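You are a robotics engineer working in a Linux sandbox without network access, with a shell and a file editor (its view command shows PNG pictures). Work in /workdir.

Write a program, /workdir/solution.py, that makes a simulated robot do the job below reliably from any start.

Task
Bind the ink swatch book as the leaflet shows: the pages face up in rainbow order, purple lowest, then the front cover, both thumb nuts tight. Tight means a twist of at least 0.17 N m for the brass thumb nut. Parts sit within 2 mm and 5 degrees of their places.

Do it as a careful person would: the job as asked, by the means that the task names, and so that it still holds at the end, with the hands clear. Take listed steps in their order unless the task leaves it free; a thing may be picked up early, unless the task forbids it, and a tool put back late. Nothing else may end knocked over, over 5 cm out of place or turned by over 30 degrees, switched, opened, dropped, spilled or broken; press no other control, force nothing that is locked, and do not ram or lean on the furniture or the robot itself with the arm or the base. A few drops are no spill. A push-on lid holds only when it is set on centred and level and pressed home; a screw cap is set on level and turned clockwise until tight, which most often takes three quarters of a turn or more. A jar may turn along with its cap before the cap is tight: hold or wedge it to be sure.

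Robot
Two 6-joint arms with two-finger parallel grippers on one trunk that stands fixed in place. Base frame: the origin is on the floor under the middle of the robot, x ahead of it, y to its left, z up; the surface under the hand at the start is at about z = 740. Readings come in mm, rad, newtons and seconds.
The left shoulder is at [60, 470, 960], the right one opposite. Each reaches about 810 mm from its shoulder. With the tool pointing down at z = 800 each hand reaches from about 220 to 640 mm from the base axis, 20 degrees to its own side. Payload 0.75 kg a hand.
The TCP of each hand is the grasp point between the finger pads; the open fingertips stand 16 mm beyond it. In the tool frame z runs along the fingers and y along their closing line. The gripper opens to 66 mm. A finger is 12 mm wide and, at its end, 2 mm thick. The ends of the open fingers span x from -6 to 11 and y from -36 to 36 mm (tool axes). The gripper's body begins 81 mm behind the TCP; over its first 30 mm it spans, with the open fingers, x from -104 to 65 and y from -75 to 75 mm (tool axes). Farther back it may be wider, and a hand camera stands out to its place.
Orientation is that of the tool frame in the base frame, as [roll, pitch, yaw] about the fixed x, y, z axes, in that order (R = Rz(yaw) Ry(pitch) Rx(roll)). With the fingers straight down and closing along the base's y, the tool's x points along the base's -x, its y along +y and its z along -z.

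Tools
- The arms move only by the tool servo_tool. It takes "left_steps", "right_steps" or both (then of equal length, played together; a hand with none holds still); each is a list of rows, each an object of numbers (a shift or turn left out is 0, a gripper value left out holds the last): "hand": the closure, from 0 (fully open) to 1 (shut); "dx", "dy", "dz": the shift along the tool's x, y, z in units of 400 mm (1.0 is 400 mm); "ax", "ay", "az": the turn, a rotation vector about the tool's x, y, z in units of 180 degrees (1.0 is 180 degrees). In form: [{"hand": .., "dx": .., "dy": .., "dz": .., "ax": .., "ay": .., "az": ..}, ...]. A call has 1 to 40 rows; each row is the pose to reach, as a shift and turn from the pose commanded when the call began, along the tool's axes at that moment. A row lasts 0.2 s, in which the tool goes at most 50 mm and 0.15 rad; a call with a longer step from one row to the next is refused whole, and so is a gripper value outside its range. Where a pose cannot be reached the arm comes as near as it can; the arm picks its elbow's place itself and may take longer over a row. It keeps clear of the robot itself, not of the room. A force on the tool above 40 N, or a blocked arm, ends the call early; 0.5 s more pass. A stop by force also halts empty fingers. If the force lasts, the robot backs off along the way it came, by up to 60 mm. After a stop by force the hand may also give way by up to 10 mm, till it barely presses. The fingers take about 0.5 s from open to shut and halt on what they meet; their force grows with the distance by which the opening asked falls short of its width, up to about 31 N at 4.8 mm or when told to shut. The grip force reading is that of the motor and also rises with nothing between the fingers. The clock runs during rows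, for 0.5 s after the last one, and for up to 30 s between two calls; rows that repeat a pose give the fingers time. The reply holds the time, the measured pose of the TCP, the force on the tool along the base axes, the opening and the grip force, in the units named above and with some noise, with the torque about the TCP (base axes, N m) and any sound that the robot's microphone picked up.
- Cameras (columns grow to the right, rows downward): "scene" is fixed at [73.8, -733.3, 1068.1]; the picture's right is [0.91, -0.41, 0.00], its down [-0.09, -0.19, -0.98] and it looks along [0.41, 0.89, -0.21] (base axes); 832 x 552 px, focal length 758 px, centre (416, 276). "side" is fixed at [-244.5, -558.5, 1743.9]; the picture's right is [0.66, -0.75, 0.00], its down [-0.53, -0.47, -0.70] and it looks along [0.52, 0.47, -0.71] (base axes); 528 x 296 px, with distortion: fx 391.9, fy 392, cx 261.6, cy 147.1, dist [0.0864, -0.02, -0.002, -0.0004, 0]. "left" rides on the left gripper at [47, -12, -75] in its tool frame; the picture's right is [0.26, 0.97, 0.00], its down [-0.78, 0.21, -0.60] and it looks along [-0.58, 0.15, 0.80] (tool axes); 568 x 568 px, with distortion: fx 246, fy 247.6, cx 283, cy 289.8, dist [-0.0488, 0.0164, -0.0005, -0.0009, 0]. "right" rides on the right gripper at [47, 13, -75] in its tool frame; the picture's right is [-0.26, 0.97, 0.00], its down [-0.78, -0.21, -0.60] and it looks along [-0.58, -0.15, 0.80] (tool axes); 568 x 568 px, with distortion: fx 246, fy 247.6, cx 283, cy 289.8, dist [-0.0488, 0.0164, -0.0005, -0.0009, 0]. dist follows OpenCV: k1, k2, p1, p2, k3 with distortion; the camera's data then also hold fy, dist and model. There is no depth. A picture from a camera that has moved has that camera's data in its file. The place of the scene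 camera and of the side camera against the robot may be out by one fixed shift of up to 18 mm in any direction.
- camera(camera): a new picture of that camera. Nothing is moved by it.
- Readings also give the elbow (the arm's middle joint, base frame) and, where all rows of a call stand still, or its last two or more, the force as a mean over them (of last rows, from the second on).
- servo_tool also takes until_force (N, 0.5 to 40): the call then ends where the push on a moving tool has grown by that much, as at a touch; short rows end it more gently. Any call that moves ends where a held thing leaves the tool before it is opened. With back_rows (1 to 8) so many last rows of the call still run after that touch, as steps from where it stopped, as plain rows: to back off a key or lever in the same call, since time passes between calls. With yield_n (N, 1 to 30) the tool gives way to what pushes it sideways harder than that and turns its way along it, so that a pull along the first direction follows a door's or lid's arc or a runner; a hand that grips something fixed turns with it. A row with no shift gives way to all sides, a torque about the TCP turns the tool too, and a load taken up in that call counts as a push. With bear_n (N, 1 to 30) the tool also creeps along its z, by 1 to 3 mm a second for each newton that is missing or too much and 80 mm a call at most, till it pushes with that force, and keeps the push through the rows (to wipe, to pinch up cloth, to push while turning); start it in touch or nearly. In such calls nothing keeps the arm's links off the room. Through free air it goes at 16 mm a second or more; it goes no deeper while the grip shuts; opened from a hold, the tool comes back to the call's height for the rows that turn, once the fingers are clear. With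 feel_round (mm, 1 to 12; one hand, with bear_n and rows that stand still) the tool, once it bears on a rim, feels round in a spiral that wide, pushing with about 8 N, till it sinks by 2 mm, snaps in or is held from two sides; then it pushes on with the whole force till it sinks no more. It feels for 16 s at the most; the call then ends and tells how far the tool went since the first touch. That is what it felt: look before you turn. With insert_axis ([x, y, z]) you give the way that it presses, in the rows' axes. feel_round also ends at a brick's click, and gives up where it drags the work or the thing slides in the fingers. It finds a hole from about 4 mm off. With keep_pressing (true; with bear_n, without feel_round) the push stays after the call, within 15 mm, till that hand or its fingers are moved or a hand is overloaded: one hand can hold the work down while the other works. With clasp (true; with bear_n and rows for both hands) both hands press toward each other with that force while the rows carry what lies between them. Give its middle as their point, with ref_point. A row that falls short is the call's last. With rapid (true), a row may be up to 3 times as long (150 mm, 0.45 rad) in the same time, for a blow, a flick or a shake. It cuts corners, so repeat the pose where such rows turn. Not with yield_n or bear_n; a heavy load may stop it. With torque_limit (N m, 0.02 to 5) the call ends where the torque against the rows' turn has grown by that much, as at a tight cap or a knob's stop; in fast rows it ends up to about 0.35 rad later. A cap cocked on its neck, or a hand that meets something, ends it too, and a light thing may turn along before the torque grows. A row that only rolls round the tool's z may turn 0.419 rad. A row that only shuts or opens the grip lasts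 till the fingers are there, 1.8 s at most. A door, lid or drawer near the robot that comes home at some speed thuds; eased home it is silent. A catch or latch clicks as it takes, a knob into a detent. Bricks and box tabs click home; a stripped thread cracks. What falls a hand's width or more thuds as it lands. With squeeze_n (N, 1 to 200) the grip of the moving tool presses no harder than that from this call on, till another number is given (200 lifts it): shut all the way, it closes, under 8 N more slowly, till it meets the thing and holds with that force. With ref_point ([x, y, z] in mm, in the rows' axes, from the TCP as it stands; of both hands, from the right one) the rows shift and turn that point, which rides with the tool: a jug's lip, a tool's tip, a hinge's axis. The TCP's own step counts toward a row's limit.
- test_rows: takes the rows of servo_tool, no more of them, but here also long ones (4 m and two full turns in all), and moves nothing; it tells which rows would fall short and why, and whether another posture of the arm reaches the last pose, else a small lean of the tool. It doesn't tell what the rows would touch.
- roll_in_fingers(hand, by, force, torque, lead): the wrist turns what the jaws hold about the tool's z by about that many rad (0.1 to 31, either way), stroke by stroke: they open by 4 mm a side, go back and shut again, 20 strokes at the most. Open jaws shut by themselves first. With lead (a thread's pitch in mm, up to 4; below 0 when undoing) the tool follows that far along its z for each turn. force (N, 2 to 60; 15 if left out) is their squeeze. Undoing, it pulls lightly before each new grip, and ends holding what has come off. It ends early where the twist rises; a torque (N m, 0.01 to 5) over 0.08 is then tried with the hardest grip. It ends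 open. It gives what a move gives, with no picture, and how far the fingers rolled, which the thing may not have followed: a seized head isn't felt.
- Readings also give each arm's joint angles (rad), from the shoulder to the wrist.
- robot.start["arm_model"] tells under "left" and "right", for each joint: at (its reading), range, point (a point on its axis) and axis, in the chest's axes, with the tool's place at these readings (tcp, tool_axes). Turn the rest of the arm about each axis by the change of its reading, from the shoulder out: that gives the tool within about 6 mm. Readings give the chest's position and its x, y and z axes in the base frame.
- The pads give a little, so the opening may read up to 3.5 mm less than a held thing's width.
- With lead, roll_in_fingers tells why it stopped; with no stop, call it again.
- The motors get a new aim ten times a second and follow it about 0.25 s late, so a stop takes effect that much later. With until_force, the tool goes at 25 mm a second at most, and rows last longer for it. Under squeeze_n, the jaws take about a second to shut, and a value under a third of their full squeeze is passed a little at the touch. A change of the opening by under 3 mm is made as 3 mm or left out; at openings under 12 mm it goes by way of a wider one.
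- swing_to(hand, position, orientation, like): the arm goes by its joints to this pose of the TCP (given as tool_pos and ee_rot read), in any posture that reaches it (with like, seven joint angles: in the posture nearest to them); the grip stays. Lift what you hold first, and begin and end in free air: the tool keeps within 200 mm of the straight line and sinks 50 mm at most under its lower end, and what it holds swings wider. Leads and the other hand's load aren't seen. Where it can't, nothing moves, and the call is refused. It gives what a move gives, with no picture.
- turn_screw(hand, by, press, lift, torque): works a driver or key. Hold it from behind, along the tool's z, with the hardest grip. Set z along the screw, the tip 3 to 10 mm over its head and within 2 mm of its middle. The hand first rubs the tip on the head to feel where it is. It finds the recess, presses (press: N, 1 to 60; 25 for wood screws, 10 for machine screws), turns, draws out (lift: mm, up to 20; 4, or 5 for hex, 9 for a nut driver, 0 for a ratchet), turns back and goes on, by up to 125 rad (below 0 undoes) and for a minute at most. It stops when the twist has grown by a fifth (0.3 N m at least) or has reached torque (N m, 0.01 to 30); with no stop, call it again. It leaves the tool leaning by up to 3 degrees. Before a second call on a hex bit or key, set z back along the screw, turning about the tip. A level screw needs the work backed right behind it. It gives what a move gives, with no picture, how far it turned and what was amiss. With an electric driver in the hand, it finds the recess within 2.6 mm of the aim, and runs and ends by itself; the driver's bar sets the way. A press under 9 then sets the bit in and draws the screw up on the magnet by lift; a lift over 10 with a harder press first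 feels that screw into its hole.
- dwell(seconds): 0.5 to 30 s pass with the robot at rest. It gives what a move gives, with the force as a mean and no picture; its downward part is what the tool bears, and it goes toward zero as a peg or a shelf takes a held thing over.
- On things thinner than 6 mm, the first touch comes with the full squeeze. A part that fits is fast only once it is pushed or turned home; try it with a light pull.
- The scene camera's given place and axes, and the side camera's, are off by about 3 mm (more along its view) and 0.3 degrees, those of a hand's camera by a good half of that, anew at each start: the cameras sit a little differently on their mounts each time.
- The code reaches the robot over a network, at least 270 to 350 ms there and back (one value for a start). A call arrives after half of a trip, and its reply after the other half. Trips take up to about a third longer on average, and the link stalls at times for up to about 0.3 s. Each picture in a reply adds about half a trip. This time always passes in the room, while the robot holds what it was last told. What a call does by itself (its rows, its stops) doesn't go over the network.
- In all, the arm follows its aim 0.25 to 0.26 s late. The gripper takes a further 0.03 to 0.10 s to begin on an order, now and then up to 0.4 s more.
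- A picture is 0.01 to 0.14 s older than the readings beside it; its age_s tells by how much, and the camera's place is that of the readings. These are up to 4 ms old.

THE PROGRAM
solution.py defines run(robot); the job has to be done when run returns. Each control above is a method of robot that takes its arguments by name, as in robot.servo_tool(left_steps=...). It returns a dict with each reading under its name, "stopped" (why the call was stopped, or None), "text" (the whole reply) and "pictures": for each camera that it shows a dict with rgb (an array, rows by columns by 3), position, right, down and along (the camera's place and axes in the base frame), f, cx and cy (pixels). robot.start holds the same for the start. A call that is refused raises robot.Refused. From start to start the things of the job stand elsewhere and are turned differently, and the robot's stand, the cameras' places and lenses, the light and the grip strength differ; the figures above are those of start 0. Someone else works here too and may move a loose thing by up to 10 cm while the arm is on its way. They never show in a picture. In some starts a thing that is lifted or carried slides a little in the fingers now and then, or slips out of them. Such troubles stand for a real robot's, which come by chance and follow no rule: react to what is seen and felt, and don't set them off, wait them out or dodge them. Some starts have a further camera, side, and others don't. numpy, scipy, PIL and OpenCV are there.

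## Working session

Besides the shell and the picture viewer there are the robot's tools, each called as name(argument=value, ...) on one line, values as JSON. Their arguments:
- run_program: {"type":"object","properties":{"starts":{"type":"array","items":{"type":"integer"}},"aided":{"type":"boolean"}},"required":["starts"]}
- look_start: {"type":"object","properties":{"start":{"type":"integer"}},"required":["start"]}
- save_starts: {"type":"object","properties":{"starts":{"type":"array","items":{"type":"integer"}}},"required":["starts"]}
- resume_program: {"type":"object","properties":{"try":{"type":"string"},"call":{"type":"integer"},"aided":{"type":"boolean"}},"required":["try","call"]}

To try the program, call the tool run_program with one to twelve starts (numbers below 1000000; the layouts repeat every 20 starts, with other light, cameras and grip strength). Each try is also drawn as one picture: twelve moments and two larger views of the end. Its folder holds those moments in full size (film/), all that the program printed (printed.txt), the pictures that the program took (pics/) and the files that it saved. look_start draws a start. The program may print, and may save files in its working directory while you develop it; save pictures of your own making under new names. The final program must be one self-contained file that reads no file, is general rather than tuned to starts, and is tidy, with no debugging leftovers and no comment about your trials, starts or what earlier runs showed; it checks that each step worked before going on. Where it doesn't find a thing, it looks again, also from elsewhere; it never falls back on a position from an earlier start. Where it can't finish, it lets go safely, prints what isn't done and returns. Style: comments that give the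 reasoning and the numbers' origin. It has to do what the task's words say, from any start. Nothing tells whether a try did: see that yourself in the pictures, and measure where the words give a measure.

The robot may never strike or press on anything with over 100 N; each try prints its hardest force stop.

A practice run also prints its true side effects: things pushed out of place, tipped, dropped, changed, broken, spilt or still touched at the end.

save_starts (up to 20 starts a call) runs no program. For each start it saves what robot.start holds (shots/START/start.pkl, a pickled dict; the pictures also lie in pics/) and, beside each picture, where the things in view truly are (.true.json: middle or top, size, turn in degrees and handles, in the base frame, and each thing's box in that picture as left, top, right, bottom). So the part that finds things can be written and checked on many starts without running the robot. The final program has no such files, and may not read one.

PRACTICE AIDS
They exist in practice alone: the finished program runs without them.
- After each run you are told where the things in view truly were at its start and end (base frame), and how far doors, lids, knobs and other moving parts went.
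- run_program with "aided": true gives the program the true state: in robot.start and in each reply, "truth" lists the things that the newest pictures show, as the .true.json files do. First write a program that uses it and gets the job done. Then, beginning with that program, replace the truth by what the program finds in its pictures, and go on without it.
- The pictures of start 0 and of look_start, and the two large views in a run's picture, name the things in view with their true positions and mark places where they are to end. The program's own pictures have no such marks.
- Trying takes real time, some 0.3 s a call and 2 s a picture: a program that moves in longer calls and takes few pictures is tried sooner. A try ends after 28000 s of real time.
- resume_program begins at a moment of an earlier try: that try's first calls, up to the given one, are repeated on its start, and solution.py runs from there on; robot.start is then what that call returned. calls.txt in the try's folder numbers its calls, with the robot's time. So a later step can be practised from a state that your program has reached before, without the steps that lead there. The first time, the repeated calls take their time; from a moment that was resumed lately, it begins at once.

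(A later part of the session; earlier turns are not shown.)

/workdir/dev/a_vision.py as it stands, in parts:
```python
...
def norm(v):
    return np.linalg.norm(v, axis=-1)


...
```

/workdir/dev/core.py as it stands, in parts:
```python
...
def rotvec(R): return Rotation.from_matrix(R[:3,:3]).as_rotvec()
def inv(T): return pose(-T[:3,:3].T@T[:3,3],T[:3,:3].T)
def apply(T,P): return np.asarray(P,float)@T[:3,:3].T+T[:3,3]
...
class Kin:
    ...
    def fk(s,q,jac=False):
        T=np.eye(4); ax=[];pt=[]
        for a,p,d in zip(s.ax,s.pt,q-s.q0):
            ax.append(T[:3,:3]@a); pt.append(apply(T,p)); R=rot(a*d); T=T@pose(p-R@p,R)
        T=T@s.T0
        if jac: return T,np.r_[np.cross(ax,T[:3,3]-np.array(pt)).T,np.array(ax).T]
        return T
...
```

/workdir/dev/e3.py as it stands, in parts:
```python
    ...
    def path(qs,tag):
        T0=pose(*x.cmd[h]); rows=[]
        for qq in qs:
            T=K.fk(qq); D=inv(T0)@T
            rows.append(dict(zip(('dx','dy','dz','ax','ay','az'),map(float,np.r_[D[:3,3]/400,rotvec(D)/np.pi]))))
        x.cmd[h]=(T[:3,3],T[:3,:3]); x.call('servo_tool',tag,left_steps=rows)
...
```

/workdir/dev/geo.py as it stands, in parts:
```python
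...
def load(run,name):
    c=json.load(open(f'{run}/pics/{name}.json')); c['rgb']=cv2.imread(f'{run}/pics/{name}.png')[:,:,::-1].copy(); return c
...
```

```bash
cd /workdir && cat dev/e4.py dev/e5.py; cat tmp/an6.py
```

```text
def trim(arm,H,goal,tol=0.35,tries=12):
    """wrist-only alignment of the held page frame H (in tool) to goal xy/yaw"""
    qc=arm.kin.ik(arm.cmd,arm.q)
    def err(q):
        P=arm.true(arm.kin.fk(q))@H
        return (apply(P,[(14,40,-3),(14,-40,-3)])-apply(goal,[(14,40,-3),(14,-40,-3)]))[:,:2].ravel()
    for k in range(tries):
        e=err(arm.q); print('  trim',e)
        if np.abs(e).max()<tol and k: return
        J=np.stack([(err(arm.q+d)-e)/1e-3 for d in np.eye(6)[3:]*1e-3],1)
        qc[3:]-=(0.7 if k else 1)*np.linalg.lstsq(J,e,rcond=None)[0]
        arm.shake(qc,np.array([0,0,0,1,1,1])*0.02)
def run(robot):
    log=Log(); L=Arm(robot,'left',log); R=Arm(robot,'right',log); B=pose((420,135,763)); names=list(LAY)
    try:
        R.go(pose((330,-300,1020),down(np.pi)))
        G=pose((0,0,10),down(np.pi/2))
        L.go(pose((420,200,900),down(np.pi/2))); locate(L,B,names,True)
        for n,(name,squeeze,off) in enumerate((('red',8,0),('yellow',15,1.0),('blue',200,2.0))):
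            log.tag=name+' pick'; P=B@pose((*LAY[name],0)); T=P@G
            L.go(raised(T,60),raised(T,35)); L.settle(raised(T,35),tries=2); locate(L,B,names)
            L.go(raised(T,8),step=10); show(L,T); L.nudge(T); L.wait(); show(L,T,'down'); L.look()
            L.play([L.cmd]*3,hand=1,squeeze_n=squeeze); show(L,T,'shut'); L.look()
            L.go(raised(T,70),step=20); L.wait(); p=L.look(); show(L,T,'up'); names.remove(name)
            C,i=fit(p,inv(L.mount)@inv(G),page_edges(TABS[name]),(12,8,5,3,2,2)); H=L.mount@C; D=G@H; print('held',D[:3,3],np.degrees(rotvec(D)),i['inl'].sum(),i['seen'].sum())
            log.tag=name+' thread'; goal=pose((420+off,135,802))
            L.go(raised(goal,25)@inv(H)); L.settle(raised(goal,20)@inv(H),tries=2); locate(L,B,names)
            L.go(raised(goal,10)@inv(H),step=10); L.nudge(raised(goal,4)@inv(H)); show(L,goal@inv(H))
            locate(L,B,names); trim(L,H,goal); locate(L,B,names); show(L,goal@inv(H),'ready'); robot.camera(camera='scene')
            top=768+3*n; z=(L.true()@H)[2,3]
            for k in range(14):
                L.play([raised(L.cmd,-3)]); L.wait(); p=L.look(); C,i=fit(p,C,page_edges(TABS[name]),(8,5,3,2,2)); D=inv(H)@L.mount@C
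                show(L,goal@inv(H),'dz'); print('      slip',D[:3,3],np.degrees(rotvec(D)))
                if (L.true()@H)[2,3]<top+1.5: break
            robot.camera(camera='scene'); L.play([L.cmd]*2,hand=0); L.look(); L.go(raised(goal,30)@inv(H),step=15); L.wait(); L.look(); robot.camera(camera='scene')
    finally: pickle.dump(list(log),open('log.pkl','wb'))
def nut_edges(): return np.vstack([ring((0,0,0),12.25,ANY,36),ring((0,0,0),2.9,DARK,12)])
def trim(arm,H,goal,pts,tol=0.35,tries=12):
    qc=arm.kin.ik(arm.cmd,arm.q)
    def err(q): return (apply(arm.true(arm.kin.fk(q))@H,pts)-apply(goal,pts))[:,:2].ravel()
    for k in range(tries):
        e=err(arm.q); print('  trim',e)
        if np.abs(e).max()<tol and k: return
        J=np.stack([(err(arm.q+d)-e)/1e-3 for d in np.eye(6)[3:]*1e-3],1)
        qc[3:]-=(0.7 if k else 1)*np.linalg.lstsq(J,e,rcond=1e-3)[0]
        arm.shake(qc,np.array([0,0,0,1,1,0])*0.02)
def run(robot):
    log=Log(); L=Arm(robot,'left',log); R=Arm(robot,'right',log); B=pose((420,135,763)); names=list(LAY)
    S=(1e3,)*3+(.01,.01,.001)
    try:
        R.go(pose((330,-300,1020),down(np.pi)))
        G=pose((0,0,7),down(np.pi/2))
        L.shift=np.array([-.3,-5,-3]); L.skew=rot(np.radians([2.7,-3.5,-3.1])); L.go(pose((400,170,840),down(np.pi/2))); locate(L,B,names,True)
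        for n,(y,off) in enumerate(((175,0),(95,1.0))):
            log.tag=f'nut{n} pick'; P=pose((332,y,764)); T=P@G
            L.go(raised(T,80),raised(T,35)); L.settle(raised(T,35),tries=2); p=locate(L,B,names); p=locate(L,B,names)
            C,i=fit(p,inv(L.camera(p))@P,nut_edges(),(10,6,3,2,2),S); print('nut',(L.camera(p)@C)[:3,3],i['inl'].sum())
            L.go(raised(T,8),step=10); L.nudge(T); L.wait(); show(L,T,'down'); L.look()
            L.play([L.cmd]*3,hand=1,squeeze_n=15); show(L,T,'shut'); L.look()
            L.go(raised(T,90),step=20); L.wait(); p=L.look(); show(L,T,'up')
            C,i=fit(p,inv(L.mount)@inv(G),nut_edges(),(12,8,5,3,2,2),S); H=L.mount@C; D=G@H; print('held',D[:3,3],np.degrees(rotvec(D)),i['inl'].sum(),i['seen'].sum())
            log.tag=f'nut{n} set'; goal=pose((434+off,y,813))
            L.go(raised(goal,25)@inv(H)); L.settle(raised(goal,20)@inv(H),tries=2); locate(L,B,names);robot.camera(camera='scene')
            L.go(raised(goal,10)@inv(H),step=10); L.nudge(raised(goal,3)@inv(H)); show(L,goal@inv(H))
            locate(L,B,names); lag=L.kin.ik(L.cmd,L.q)-L.q; trim(L,H,goal,[(0,0,-14)]); locate(L,B,names); show(L,goal@inv(H),'ready')
            qc=L.kin.ik(L.cmd,L.q); print('lag',lag*1e3,(qc-L.q)*1e3); qc[3:5]=(L.q+lag)[3:5]; L.play([L.kin.fk(qc)]); show(L,goal@inv(H),'lag')
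            for k in range(10):
                L.play([raised(L.cmd,-2)]); r=L.wait(); p=L.look(); show(L,goal@inv(H),'dz')
                if r['left_ft_force'][2]>5: break
            robot.camera(camera='scene')
            for k in range(4 if n==0 else 2):
                r=L.call('roll_in_fingers',hand='left',by=6.28,force=15,torque=0.25,lead=1.0); print([l for l in r['text'].split(chr(10)) if not l.startswith(('left_','right_','chest','time_s'))]); show(L,goal@inv(H),'rolled')
                L.cmd=L.read.copy(); p=locate(L,B,names); robot.camera(camera='scene')
                N=L.true()@H; C,i=fit(p,inv(L.camera(p))@pose((434,y,N[2,3])),nut_edges(),(10,6,3,2,2),S); print('nut',(L.camera(p)@C)[:3,3],i['inl'].sum())
            L.play([L.cmd]*2,hand=0); L.go(raised(goal,50)@inv(H),step=15); L.wait(); L.look()
    finally: pickle.dump(list(log),open('log.pkl','wb'))
import sys; sys.path.insert(0,'dev')
exec(open('dev/core.py').read()); exec(open('dev/xp.py').read())
from scipy.optimize import least_squares
st=pickle.load(open('shots/1/start.pkl','rb'))
class Rb: start=st
A=Arm(Rb,'left',Log()); K=A.kin; print(K.range, K.ax, K.pt)
obs=[]
for r in('005','007'):
    for l in pickle.load(open(f'runs/{r}_start1/log.pkl','rb')):
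        if 'loc' in l: obs.append((l['q'],l['loc']@inv(A.mount),r))
sv=pickle.load(open('tmp/survey1.pkl','rb')); print(type(sv),len(sv))
for c,T in sv:
    p=Pic(c); m=np.linalg.norm(p.given[:3,3]-st['left_tool_pos'])
    rd=pose(-A.offset)@p.given@inv(A.nominal); q=K.ik(rd,A.q)
    obs.append((q,pose((420,135,0))@inv(T)@inv(A.mount),'sv'))
def grav(q):
    T,J=K.fk(q,True); return J[2]/500
def model(x,q):
    return pose(x[6:9],rot(x[9:12]))@K.fk(q+x[:6]+x[12:18]*grav(q))@twist(x[18:24])
def res(x,sig):
    out=[]
    for q,T,_ in obs:
        F=model(x,q); out.append(np.r_[(F-T)[:3,3]/.3,rotvec(F[:3,:3]@T[:3,:3].T)/.003])
    o=np.concatenate(out); return np.r_[o/np.sqrt(1+(o/3)**2),x/sig]
for nm,sig in(('offs',np.r_[[.1]*6,[1e-3]*3,[1e-6]*3,[1e-6]*6,[1e-3]*3,[1e-6]*3]),('+base',np.r_[[.1]*6,[10]*3,[.02]*3,[1e-6]*6,[1e-3]*3,[1e-6]*3]),('+flex',np.r_[[.1]*6,[10]*3,[.02]*3,[.05]*6,[1e-3]*3,[1e-6]*3]),('+tool',np.r_[[.1]*6,[10]*3,[.02]*3,[.05]*6,[10]*3,[.05]*3])):
    o=least_squares(res,np.zeros(24),args=(sig,),x_scale=sig); x=o.x
    E=np.array([np.r_[(model(x,q)-T)[:3,3],np.degrees(rotvec(model(x,q)[:3,:3]@T[:3,:3].T))] for q,T,_ in obs])
    print(nm,np.degrees(x[:6]),x[6:9],np.degrees(x[9:12]),np.degrees(x[12:18]),x[18:21],np.degrees(x[21:]),'\n   med',np.median(np.abs(E),0))
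for (q,T,r),e in zip(obs,E): print(r,q,(T-K.fk(q))[:3,3],e)
```

View /workdir/start0/pics/000_scene.png

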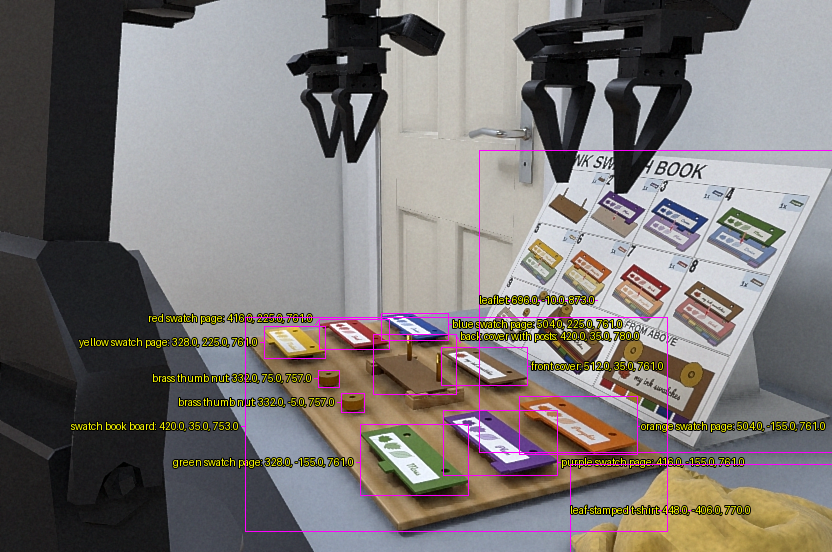

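View /workdir/start0/pics/000_left.png

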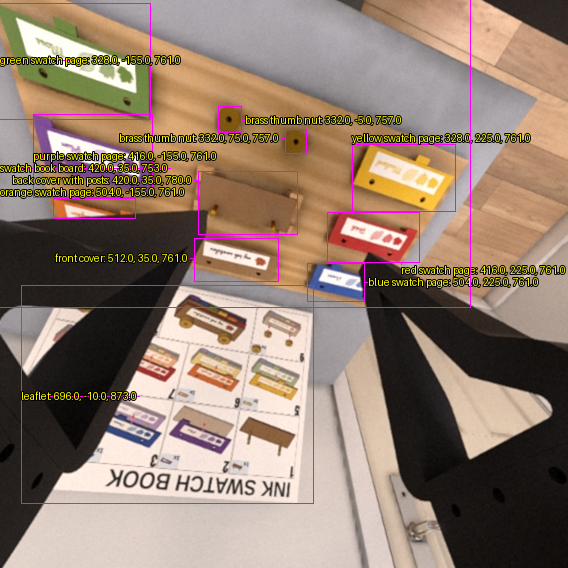

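```bash
cd /workdir && cat tmp/t_v.py tmp/reach.py tmp/mont.py tmp/crop.py dev/geo.py; ls runs/007_start1 runs/007_start1/pics | head -30; cat runs/007_start1/printed.txt | head -120; cat shots/0/pics/*left.true.json | head -80
```

```text
import sys,time,pickle,glob; sys.path.insert(0,'dev')
from geo import load
exec(open('dev/a_vision.py').read())
np.set_printoptions(precision=2,suppress=True,linewidth=200)
LAY=dict(purple=(0,-190),blue=(88,190),green=(-88,-190),yellow=(-88,190),orange=(88,-190),red=(0,190),cover=(92,0))
RL=axes(*np.array([[0.2559,-0.7757,-0.5769],[0.9667,0.2053,0.1527],[0,-0.5968,0.8024]]).T)
M=pose((47.44,-12.65,-77.07),RL)
sv=pickle.load(open('tmp/survey1.pkl','rb'))
for k,(c,T) in enumerate(sv):
    p=Picture(c); t0=time.time(); p.mask_fingers(M,66); t1=time.time(); C=pose((420,135,0))@inv(T)
    pg=find_pages(p,C,750); t2=time.time()
    b=find_book(p,C,750,(430,120)); t3=time.time(); ns=find_nuts(p,C,750); t4=time.time()
    print(k,C[:3,3].round(0),list(pg),np.diff([t0,t1,t2,t3,t4]))
    if b: print('    book',gap(C@b.T,pose((420,135,765)))*[1,1,1,57,57,57],round(b.share,2),b.seen)
    if k in(0,4,10): cv2.imwrite(f'tmp/m{k}.png',(p.img[...,::-1]*p.free[...,None]+(1-p.free[...,None])*(p.img[...,::-1]+[0,0,90])).clip(0,255).astype(np.uint8))
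import numpy as np,sys
sys.path.insert(0,'dev')
from truthfit import BOOK,LAY
D=596
def shift(h,x,y,z=772):
    sy=470 if h=='L' else -470; dx=x-60
    if dx>D: return 999
    return max(0,abs(y-sy)-np.sqrt(D*D-dx*dx-20**2))
for b in sorted(set(BOOK.values())):
    print(b,[k for k in BOOK if BOOK[k]==b],'book L %.0f R %.0f'%(shift('L',*b),shift('R',*b)),'| posts',[round(min(np.hypot(b[0]+14-60,b[1]+s*40-sy) for sy in(470,-470))) for s in(1,-1)])
    print('    ','  '.join(f"{n} L{shift('L',b[0]+p[0],b[1]+p[1]):.0f}/R{shift('R',b[0]+p[0],b[1]+p[1]):.0f}" for n,p in LAY.items()))
import sys,cv2,numpy as np
out=sys.argv[1]; cols=int(sys.argv[2]); sc=float(sys.argv[3]); ims=[]
for f in sys.argv[4:]:
    im=cv2.imread(f)
    im=cv2.resize(im,None,fx=sc,fy=sc,interpolation=cv2.INTER_CUBIC if sc>1 else cv2.INTER_AREA)
    if ims and im.shape!=ims[0].shape: im=cv2.resize(im,ims[0].shape[1::-1])
    cv2.putText(im,f.split('/')[-1][:-4],(5,20),0,0.6,(0,255,255),2); ims.append(im)
while len(ims)%cols: ims.append(np.zeros_like(ims[0]))
cv2.imwrite(out,np.vstack([np.hstack(ims[i:i+cols]) for i in range(0,len(ims),cols)]))
import sys,cv2,numpy as np
# out cols size  file:x:y:half ...
out=sys.argv[1]; cols=int(sys.argv[2]); S=int(sys.argv[3]); ims=[]
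for a in sys.argv[4:]:
    f,x,y,h=a.split(':'); x,y,h=int(x),int(y),int(h)
    im=cv2.imread(f); im=cv2.copyMakeBorder(im,h,h,h,h,0)[y:y+2*h,x:x+2*h]
    im=cv2.resize(im,(S,S),interpolation=cv2.INTER_CUBIC)
    cv2.putText(im,f.split('/')[-1][:-4],(5,20),0,0.6,(0,255,255),2); ims.append(im)
while len(ims)%cols: ims.append(np.zeros_like(ims[0]))
cv2.imwrite(out,np.vstack([np.hstack(ims[i:i+cols]) for i in range(0,len(ims),cols)]))
import pickle, numpy as np, cv2, json
from scipy.spatial.transform import Rotation as Ro
np.set_printoptions(precision=2,suppress=True,linewidth=200)
def KD(c):
    return np.array([[c['f'],0,c['cx']],[0,c.get('fy',c['f']),c['cy']],[0,0,1.]]),np.array(c.get('dist',np.zeros(5)),float)
def pnp(c,P,uv):
    K,D=KD(c); P=np.array(P,float); uv=np.array(uv,float)
    ok,r,t=cv2.solvePnP(P,uv,K,D,flags=cv2.SOLVEPNP_SQPNP)
    r,t=cv2.solvePnPRefineLM(P,uv,K,D,r,t)
    T=np.eye(4);T[:3,:3]=cv2.Rodrigues(r)[0];T[:3,3]=t.ravel();return T
def proj(c,T,P):
    K,D=KD(c)
    return cv2.projectPoints(np.array(P,float).reshape(-1,3),cv2.Rodrigues(T[:3,:3])[0],T[:3,3].copy(),K,D)[0].reshape(-1,2)
def rect(c,T,x0,x1,y0,y1,z=0,s=8):
    # picture: +x up, +y left
    X,Y=np.meshgrid(np.arange(x1,x0,-1/s),np.arange(y1,y0,-1/s),indexing='ij')
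    uv=proj(c,T,np.c_[X.ravel(),Y.ravel(),np.full(X.size,z)]).reshape(*X.shape,2).astype(np.float32)
    return cv2.remap(c['rgb'],uv[...,0],uv[...,1],cv2.INTER_CUBIC)
def grid(im,x0,x1,y0,y1,s=8,st=10):
    im=im.copy()
    for x in range(int(np.ceil(x0/st))*st,int(x1)+1,st):
        r=int(round((x1-x)*s)); cv2.line(im,(0,r),(im.shape[1],r),(0,255,255),1); cv2.putText(im,str(x),(0,r-2),0,.4,(0,0,0))
    for y in range(int(np.ceil(y0/st))*st,int(y1)+1,st):
        r=int(round((y1-y)*s)); cv2.line(im,(r,0),(r,im.shape[0]),(0,255,255),1); cv2.putText(im,str(y),(r+2,10),0,.4,(0,0,0))
    return im
def load(run,name):
    c=json.load(open(f'{run}/pics/{name}.json')); c['rgb']=cv2.imread(f'{run}/pics/{name}.png')[:,:,::-1].copy(); return c
def given(c):
    T=np.eye(4);T[:3,:3]=np.array([c['right'],c['down'],c['along']]).T;T[:3,3]=c['position'];return T
runs/007_start1:
calls.txt
film
film.png
log.pkl
pics
printed.txt
solution.py

runs/007_start1/pics:
000_left.json
000_left.png
000_right.json
000_right.png
000_scene.json
000_scene.png
000_side.json
000_side.png
005_left.json
005_left.png
011_left.json
011_left.png
013_left.json
013_left.png
018_left.json
018_left.png
021_left.json
021_left.png
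024_left.json
024_left.png
left mount [ 0.54 -0.4  -1.17] 0.8225806451612904
right mount [-0.27 -1.54  1.66] 0.8064516129032258
loc 725 736 [ 0.51 -4.42 -2.54] [ 2.8  -3.79 -3.18]
loc 609 616 [-0.18 -5.14 -2.79] [ 1.99 -3.63 -3.95]
loc 601 617 [-0.18 -5.11 -2.77] [ 2.   -3.62 -3.97]
nut [331.93 174.52 763.97] 44
down     err [ 2.52 -0.41  0.23] [-0.04 -0.51  0.28] F [-0.6, 1.0, 1.4] w 66.0 g 0.2
shut     err [ 2.42 -1.51 -0.57] [-0.15 -0.73  0.16] F [1.1, 0.1, 4.8] w 24.4 g 12.4
up       err [-2.82  3.7  77.52] [1.47 0.99 0.21] F [0.1, 0.0, -1.7] w 24.4 g 13.5
held [ 0.22  0.96 -0.33] [ 0.03 -0.06 -0.  ] 30 42
loc 455 480 [ 0.51 -4.39 -2.59] [ 3.08 -3.78 -2.99]
         err [-0.07 -0.53  4.19] [-0.21 -0.22 -0.  ] F [-0.6, -0.6, 2.1] w 24.4 g 13.0
loc 423 458 [ 0.21 -4.42 -2.66] [ 3.01 -3.63 -3.16]
  trim [-0.49  0.89]
  trim [-1.04  0.78]
  trim [-0.25  0.1 ]
loc 418 445 [ 0.08 -4.29 -2.57] [ 3.01 -3.61 -3.18]
ready    err [-0.12  0.7   0.22] [-0.3   0.17 -0.01] F [-0.4, 0.6, 0.9] w 24.4 g 12.8
lag [-1.31  9.65  2.81 -1.1  -0.02  3.99] [-0.4   4.98  4.23 -1.24 -4.68  1.4 ]
lag      err [-0.01  0.37 -0.19] [-0.39  0.23 -0.03] F [0.7, 0.4, 0.5] w 24.4 g 12.8
dz       err [ 0.14  0.93 -1.01] [-0.36  0.08  0.02] F [0.4, 0.5, 0.6] w 24.4 g 13.5
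dz       err [ 0.01  0.74 -1.63] [-0.44  0.05  0.05] F [0.0, 0.1, 1.0] w 24.4 g 12.6
dz       err [ 0.35  0.48 -3.58] [-0.5  -0.04  0.08] F [0.7, 0.1, 0.8] w 24.4 g 13.0
dz       err [-0.07  0.51 -5.6 ] [-0.48 -0.    0.11] F [-0.5, -0.1, 0.8] w 24.4 g 11.8
dz       err [ 0.5   0.29 -6.59] [-0.59 -0.09  0.16] F [0.4, 0.3, 4.3] w 24.4 g 12.9
dz       err [ 0.93  0.08 -6.8 ] [-0.67 -0.2   0.12] F [-0.3, 0.2, 9.1] w 24.4 g 13.2
['fingers rolled: 6.283', 'strokes: 4']
rolled   err [ 0.89 -1.63 -2.09] [0.19 0.56 1.44] F [0.9, -1.5, 0.1] w 38.0 g 0.0
loc 523 537 [ 0.25 -4.34 -2.69] [ 2.99 -3.68 -3.17]
nut [434.74 175.17 805.9 ] 42
['fingers rolled: 6.283', 'strokes: 4']
rolled   err [ 2.27 -0.28 -0.62] [0.69 0.67 2.99] F [-0.7, 0.3, 0.0] w 37.6 g 0.0
loc 526 547 [ 0.38 -4.51 -2.8 ] [ 3.01 -3.71 -3.13]
nut [434.81 175.09 804.95] 42
['fingers rolled: 2.112', 'strokes: 3', 'stopped: the grip shut on nothing']
rolled   err [ 5.2  -0.45  1.57] [ 0.75  0.39 42.46] F [1.3, -0.8, -0.4] w 0.0 g 25.3
loc 346 381 [ 0.63 -4.02 -3.  ] [ 3.05 -3.75 -3.16]
nut [434.29 174.79 803.38] 18
['fingers rolled: 0.0', 'strokes: 0', 'stopped: the jaws are shut, and hold nothing']
rolled   err [ 5.25 -0.06  0.97] [ 0.77  0.34 42.43] F [-1.0, 0.7, 0.3] w 0.0 g 25.7
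loc 342 393 [ 0.56 -4.05 -2.9 ] [ 3.07 -3.72 -3.15]
nut [434.23 174.8  803.63] 21
loc 534 538 [-0.54 -6.12 -3.34] [ 1.76 -4.12 -3.48]
loc 534 539 [-0.5  -6.12 -3.39] [ 1.75 -4.12 -3.49]
nut [332.    94.69 763.78] 41
down     err [-0.5   0.68 -0.99] [ 0.31  0.17 -0.14] F [-2.7, 2.2, 0.3] w 66.0 g 0.1
shut     err [ 1.3  -0.32 -1.19] [-0.1   0.05  0.06] F [-1.5, -0.5, 4.7] w 24.0 g 15.6
up       err [-2.24  4.82 73.58] [1.66 1.18 0.15] F [0.4, 0.2, -3.2] w 24.0 g 15.8
held [-0.3   1.94  4.38] [-0.07 -0.    0.  ] 19 41
loc 449 549 [ 0.01 -5.27 -3.06] [ 2.84 -4.28 -2.32]
         err [-0.19 -0.13  3.43] [-0.01 -0.12  0.  ] F [0.4, -0.2, 0.9] w 24.0 g 16.0
loc 414 491 [-0.37 -5.12 -3.23] [ 2.74 -4.26 -2.51]
  trim [-0.22  0.68]
  trim [ 0.12 -0.08]
loc 410 498 [-0.31 -5.08 -3.48] [ 2.75 -4.31 -2.54]
ready    err [0.17 0.63 3.01] [-0.33 -0.12 -0.11] F [-1.6, 0.7, 5.9] w 24.0 g 15.7
lag [-1.85 12.84 -1.39  3.06  1.28  1.23] [-0.25 13.17 -1.6   1.2   0.07 -0.72]
lag      err [ 0.38 -0.04  2.81] [-0.39 -0.04 -0.08] F [1.5, -1.1, 7.8] w 24.0 g 15.6
dz       err [0.56 0.28 2.72] [-0.53 -0.31 -0.11] F [1.5, -1.9, 9.9] w 24.0 g 16.1
['fingers rolled: 1.745', 'strokes: 2', 'stopped: the grip shut on nothing']
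rolled   err [1.68 1.06 3.11] [-0.27  0.27 80.38] F [-0.6, 0.0, 0.5] w 0.0 g 8.0
loc 329 405 [ 0.14 -4.98 -3.53] [ 2.93 -4.2  -2.57]
nut [430.26  93.29 828.49] 5
['fingers rolled: 0.0', 'strokes: 0', 'stopped: the jaws are shut, and hold nothing']
rolled   err [2.13 1.36 2.76] [ 0.13  0.21 80.37] F [-0.4, 0.0, -0.1] w 0.0 g 7.9
loc 320 365 [ 0.09 -5.19 -3.68] [ 2.98 -4.32 -2.52]
nut [417.92  89.74 855.84] 6
{"time_s": 0.0, "things": [{"name": "purple swatch page", "centre": [416.0, -155.0, 761.0], "size": [126.0, 56.0, 3.0], "yaw": -90.0, "tilt": 0, "foot_top_z": [760.0, 763.0], "box": [33, 114, 152, 197]}, {"name": "blue swatch page", "centre": [504.0, 225.0, 761.0], "size": [126.0, 56.0, 3.0], "yaw": -90.0, "tilt": 0, "foot_top_z": [760.0, 763.0], "box": [307, 263, 364, 301]}, {"name": "green swatch page", "centre": [328.0, -155.0, 761.0], "size": [126.0, 56.0, 3.0], "yaw": -90.0, "tilt": 0, "foot_top_z": [760.0, 763.0], "box": [-4, 3, 150, 119]}, {"name": "yellow swatch page", "centre": [328.0, 225.0, 761.0], "size": [126.0, 56.0, 3.0], "yaw": -90.0, "tilt": 0, "foot_top_z": [760.0, 763.0], "box": [352, 144, 455, 211]}, {"name": "orange swatch page", "centre": [504.0, -155.0, 761.0], "size": [126.0, 56.0, 3.0], "yaw": -90.0, "tilt": 0, "foot_top_z": [760.0, 763.0], "box": [53, 198, 135, 218]}, {"name": "red swatch page", "centre": [416.0, 225.0, 761.0], "size": [126.0, 56.0, 3.0], "yaw": -90.0, "tilt": 0, "foot_top_z": [760.0, 763.0], "box": [327, 212, 419, 262]}, {"name": "front cover", "centre": [512.0, 35.0, 761.0], "size": [126.0, 48.0, 3.0], "yaw": -90.0, "tilt": 0, "foot_top_z": [760.0, 763.0], "box": [194, 238, 278, 281]}, {"name": "brass thumb nut", "centre": [332.0, 75.0, 757.0], "size": [25.0, 25.0, 14.0], "yaw": -90.0, "tilt": 0, "foot_top_z": [750.0, 764.0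], "box": [285, 129, 306, 153]}, {"name": "brass thumb nut", "centre": [332.0, -5.0, 757.0], "size": [25.0, 25.0, 14.0], "yaw": -90.0, "tilt": 0, "foot_top_z": [750.0, 764.0], "box": [218, 106, 241, 132]}, {"name": "back cover with posts", "centre": [420.0, 35.0, 780.0], "size": [126.0, 48.0, 37.0], "yaw": -90.0, "tilt": 0, "foot_top_z": [762.0, 799.0], "box": [198, 171, 297, 234]}, {"name": "leaf-stamped t-shirt", "centre": [448.0, -406.0, 770.0], "corners": [[346.0, -408.0, 788.0], [445.0, -504.0, 756.0], [563.0, -433.0, 742.0], [481.0, -308.0, 745.0]], "top_z": 834.0, "own_corners": [[467.0, -358.0, 742.0], [462.0, -423.0, 741.0], [465.0, -490.0, 741.0], [409.0, -344.0, 741.0]], "lies_open": 0.21, "neck": [437.0, -459.0, 767.0]}, {"name": "swatch book board", "centre": [420.0, 35.0, 753.0], "size": [540.0, 270.0, 25.0], "yaw": -90.0, "tilt": 0, "foot_top_z": [740.0, 765.0], "box": [-17, -12, 470, 307]}, {"name": "leaflet", "centre": [696.0, -10.0, 873.0], "size": [420.0, 193.0, 265.0], "yaw": -90.0, "tilt": 0, "foot_top_z": [740.0, 1005.0], "box": [21, 285, 313, 503]}]}
```

```bash
cd /workdir && python3 tmp/reach.py; cat > tmp/k1.py <<'EOF'
import sys; sys.path.insert(0,'dev')
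exec(open('dev/core.py').read()); exec(open('dev/xp.py').read())
st=pickle.load(open('shots/1/start.pkl','rb'))
for h in('left','right'):
    K=Kin(st,h); print(h,K.q0,'\n',K.ax,'\n',K.pt,'\n',K.T0, K.range)
    print('wrist in tool',apply(inv(K.T0),K.pt))
    for e in (0.2,0.25,0.3,0.35,0.4,0.5,0.6):
        q=K.q0.copy(); q[2]=e; T=K.fk(q); print(e,np.linalg.norm(apply(T,(0,0,-199.7))-K.pt[1]).round(1),end='; ')
log=pickle.load(open('runs/007_start1/log.pkl','rb'))
d=[]
for a,b in zip(log,log[1:]):
    if a['name']=='dwell' and b['name']=='camera':
        d.append(np.r_[(a['read']-b['read'])[:3,3],1e3*rotvec(a['read'][:3,:3]@b['read'][:3,:3].T)])
d=np.array(d); print('\n',len(d),d.mean(0),d.std(0))
print([l['r']['text'] for l in log if l['name']=='servo_tool'][5])
print({k:v for k,v in [l['r'] for l in log if l['name']=='dwell'][3].items() if k!='text'})
for s in range(20):
    st=pickle.load(open(f'shots/{s}/start.pkl','rb')); print(s,st['left_tool_pos'],st['right_tool_pos'],st['chest position'])
EOF
python3 tmp/k1.py
```

```text
(370, 35) [6, 9, 17] book L 0 R 0 | posts [511, 567]
     purple L116/R0  blue L0/R252  green L72/R0  yellow L0/R142  orange L182/R0  red L0/R186  cover L0/R65
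(420, 35) [0] book L 0 R 30 | posts [544, 597]
     purple L150/R0  blue L0/R302  green L95/R0  yellow L0/R165  orange L232/R0  red L0/R220  cover L47/R117
(420, 135) [1, 2, 5, 8, 10, 12, 13, 14, 15] book L 0 R 130 | posts [476, 530]
     purple L50/R0  blue L0/R402  green L0/R0  yellow L0/R265  orange L132/R22  red L0/R320  cover L0/R217
(420, 185) [3, 16] book L 0 R 180 | posts [447, 495]
     purple L0/R0  blue L0/R452  green L0/R0  yellow L0/R315  orange L82/R72  red L0/R370  cover L0/R267
(420, 235) [11] book L 0 R 230 | posts [422, 464]
     purple L0/R40  blue L0/R502  green L0/R0  yellow L0/R365  orange L32/R122  red L0/R420  cover L0/R317
(470, 35) [19] book L 3 R 73 | posts [579, 629]
     purple L193/R0  blue L0/R368  green L124/R0  yellow L0/R194  orange L298/R0  red L0/R263  cover L114/R184
(470, 185) [4] book L 0 R 223 | posts [490, 534]
     purple L43/R33  blue L0/R518  green L0/R0  yellow L0/R344  orange L148/R138  red L0/R413  cover L0/R334
(520, 85) [7] book L 7 R 177 | posts [586, 637]
     purple L197/R0  blue L0/R512  green L110/R0  yellow L0/R280  orange L342/R132  red L0/R367  cover L161/R331
(520, 135) [18] book L 0 R 227 | posts [558, 604]
     purple L147/R37  blue L0/R562  green L60/R0  yellow L0/R330  orange L292/R182  red L0/R417  cover L111/R381
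left [0.86 0.05 1.37 0.   1.73 0.86] 
 [[ 0.    0.   -1.  ]
 [ 0.76  0.65  0.  ]
 [ 0.76  0.65  0.  ]
 [-0.64  0.75 -0.15]
 [ 0.76  0.65 -0.  ]
 [ 0.01 -0.01  1.  ]] 
 [[  59.81  469.92  911.9 ]
 [  59.81  469.92  959.9 ]
 [ 107.53  414.14 1256.8 ]
 [ 236.09  263.89 1286.6 ]
 [ 300.42  188.82 1301.5 ]
 [ 299.72  189.62 1196.7 ]] 
 [[  -1.     -0.     -0.01  299.12]
 [  -0.      1.      0.01  190.42]
 [   0.01    0.01   -1.   1101.8 ]
 [   0.      0.      0.      1.  ]] [[-3.05  3.05]
 [-1.82  1.22]
 [ 0.03  3.11]
 [-3.05  3.05]
 [-1.83  2.2 ]
 [-3.05  3.05]]
wrist in tool [[ 237.89  278.15  193.63]
 [ 238.2   278.53  145.64]
 [ 192.39  225.1  -152.  ]
 [  64.14   75.   -183.81]
 [  -0.04   -0.   -199.71]
 [  -0.     -0.04  -94.91]]
0.2 605.8; 0.25 605.5; 0.3 605.0; 0.35 604.0; 0.4 602.6; 0.5 598.8; 0.6 593.5; right [ 0.93  0.43  1.15 -0.    1.57  0.93] 
 [[ 0.    0.    1.  ]
 [-0.8   0.59  0.  ]
 [-0.8   0.59  0.  ]
 [ 0.59  0.8  -0.01]
 [-0.8   0.59 -0.  ]
 [-0.01 -0.01 -1.  ]] 
 [[  60.19 -470.08  911.8 ]
 [  60.19 -470.08  959.9 ]
 [ 166.73 -325.83 1207.7 ]
 [ 285.67 -164.99 1204.9 ]
 [ 345.03  -84.56 1203.5 ]
 [ 344.13  -85.96 1098.7 ]] 
 [[  -1.     -0.     -0.01  343.33]
 [  -0.      1.     -0.01  -87.16]
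 [   0.01   -0.01   -1.   1003.8 ]
 [   0.      0.      0.      1.  ]] [[-3.05  3.05]
 [-1.82  1.22]
 [ 0.03  3.11]
 [-3.05  3.05]
 [-1.83  2.2 ]
 [-3.05  3.05]]
wrist in tool [[ 282.99 -381.22   99.21]
 [ 283.39 -381.84   51.12]
 [ 178.65 -240.96 -199.37]
 [  59.44  -80.29 -199.61]
 [  -0.06    0.04 -199.72]
 [  -0.02   -0.02  -94.91]]
0.2 605.8; 0.25 605.6; 0.3 605.0; 0.35 604.0; 0.4 602.7; 0.5 598.8; 0.6 593.5; 
 30 [ 0.04 -0.49 -0.24 -0.42  0.85  0.46] [0.18 0.17 0.18 0.75 0.66 0.58]
time_s: 18.6
left_tool_pos: [335.0, 179.5, 774.5]
left_ee_rot: [-3.088, 0.035, 1.646]
left_ft_force: [-0.3, 0.5, 1.2]
left_moment: [-0.02, -0.02, 0.02]
left_gripper_width: 66.0
left_grip_force: 0.0
left_joint angles: [0.782, 0.506, 0.0, 1.885, 0.093, 0.761, -0.784]
left_elbow: [200.2, 330.9, 1193.1]
right_tool_pos: [329.6, -300.3, 1017.8]
right_ee_rot: [3.14, -0.005, 3.14]
right_ft_force: [1.6, 1.4, -0.7]
right_moment: [-0.06, -0.02, 0.02]
right_gripper_width: 66.0
right_grip_force: 0.1
right_joint angles: [0.559, -0.12, 0.0, 1.85, 0.005, 1.415, 0.559]
right_elbow: [78.9, -458.0, 1264.9]
left joints allow a turn about the tool's z of: [2.269, -3.84]
chest position: [0.0, -0.1, 959.9]
chest axes: [[1.0, 0.0, 0.0], [0.0, 1.0, 0.0], [0.0, 0.0, 1.0]]
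{'stopped': None, 'time_s': 15.4, 'left_tool_pos': [331.6, 178.6, 809.7], 'left_ee_rot': [-3.075, 0.051, 1.627], 'left_ft_force': [-0.7, 0.2, 0.0], 'left_mean force': [-0.58, 0.35, 0.15], 'left_moment': [0.02, 0.05, -0.02], 'left_gripper_width': 66.0, 'left_grip_force': 0.0, 'left_joint angles': [0.78, 0.421, 0.0, 1.885, 0.11, 0.848, -0.812], 'left_elbow': [186.0, 346.2, 1210.1], 'right_tool_pos': [329.6, -300.2, 1017.6], 'right_ee_rot': [3.14, -0.005, 3.14], 'right_ft_force': [0.5, 1.9, 0.3], 'right_mean force': [0.99, 0.73, -0.11], 'right_moment': [0.0, -0.05, 0.01], 'right_gripper_width': 66.0, 'right_grip_force': 0.1, 'right_joint angles': [0.559, -0.12, 0.0, 1.85, 0.005, 1.415, 0.559], 'right_elbow': [80.0, -458.1, 1265.1], 'chest position': [0.0, -0.1, 959.9], 'chest axes': [[1.0, 0.0, 0.0], [0.0, 1.0, 0.0], [0.0, 0.0, 1.0]]}
0 [349.2, 59.1, 1023.8] [420.6, -284.0, 1022.0] [-0.0, -0.2, 960.0]
1 [299.1, 190.6, 1102.0] [343.3, -87.1, 1003.8] [0.0, -0.1, 959.9]
2 [431.7, 237.2, 996.3] [340.7, -95.3, 1032.8] [0.0, 0.0, 960.1]
3 [306.2, 178.2, 1080.8] [351.1, -46.9, 1014.7] [0.0, 0.0, 960.2]
4 [357.0, 218.2, 1019.9] [337.7, -104.9, 1017.5] [0.1, -0.1, 960.0]
5 [392.2, 248.0, 1031.6] [338.0, -105.9, 1025.9] [-0.1, -0.0, 959.9]
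6 [340.5, 97.5, 990.3] [423.2, -341.3, 1039.1] [0.1, 0.0, 960.0]
7 [327.9, 133.0, 1012.2] [393.6, -139.4, 969.8] [0.1, -0.0, 960.0]
8 [313.2, 165.4, 1039.7] [341.2, -93.1, 1034.7] [0.1, 0.2, 960.0]
9 [339.8, 99.1, 1047.3] [300.6, -188.1, 1081.9] [0.0, -0.0, 959.8]
10 [316.2, 160.4, 1076.2] [341.2, -92.8, 1029.4] [0.1, 0.1, 960.0]
11 [370.3, 316.0, 1002.7] [353.8, -6.6, 968.0] [-0.4, -0.0, 960.1]
12 [314.0, 164.6, 1047.7] [394.7, -137.2, 970.8] [-0.2, -0.2, 959.9]
13 [408.8, 243.5, 996.1] [265.8, -115.2, 1087.8] [-0.0, -0.1, 960.0]
14 [372.5, 189.8, 1017.3] [341.5, -94.6, 1028.8] [0.2, -0.1, 960.1]
15 [319.0, 155.0, 1070.2] [326.0, -138.9, 1048.6] [-0.1, 0.0, 960.0]
16 [303.5, 182.2, 1083.4] [282.5, -64.1, 1059.9] [0.0, 0.1, 960.0]
17 [349.4, 56.2, 969.1] [313.2, -165.0, 1095.4] [0.1, -0.0, 960.0]
18 [369.0, 197.2, 1010.0] [330.1, -127.5, 1012.0] [-0.1, 0.0, 960.1]
19 [276.1, 88.5, 1063.0] [387.8, -227.0, 1017.8] [-0.1, -0.1, 960.0]
```

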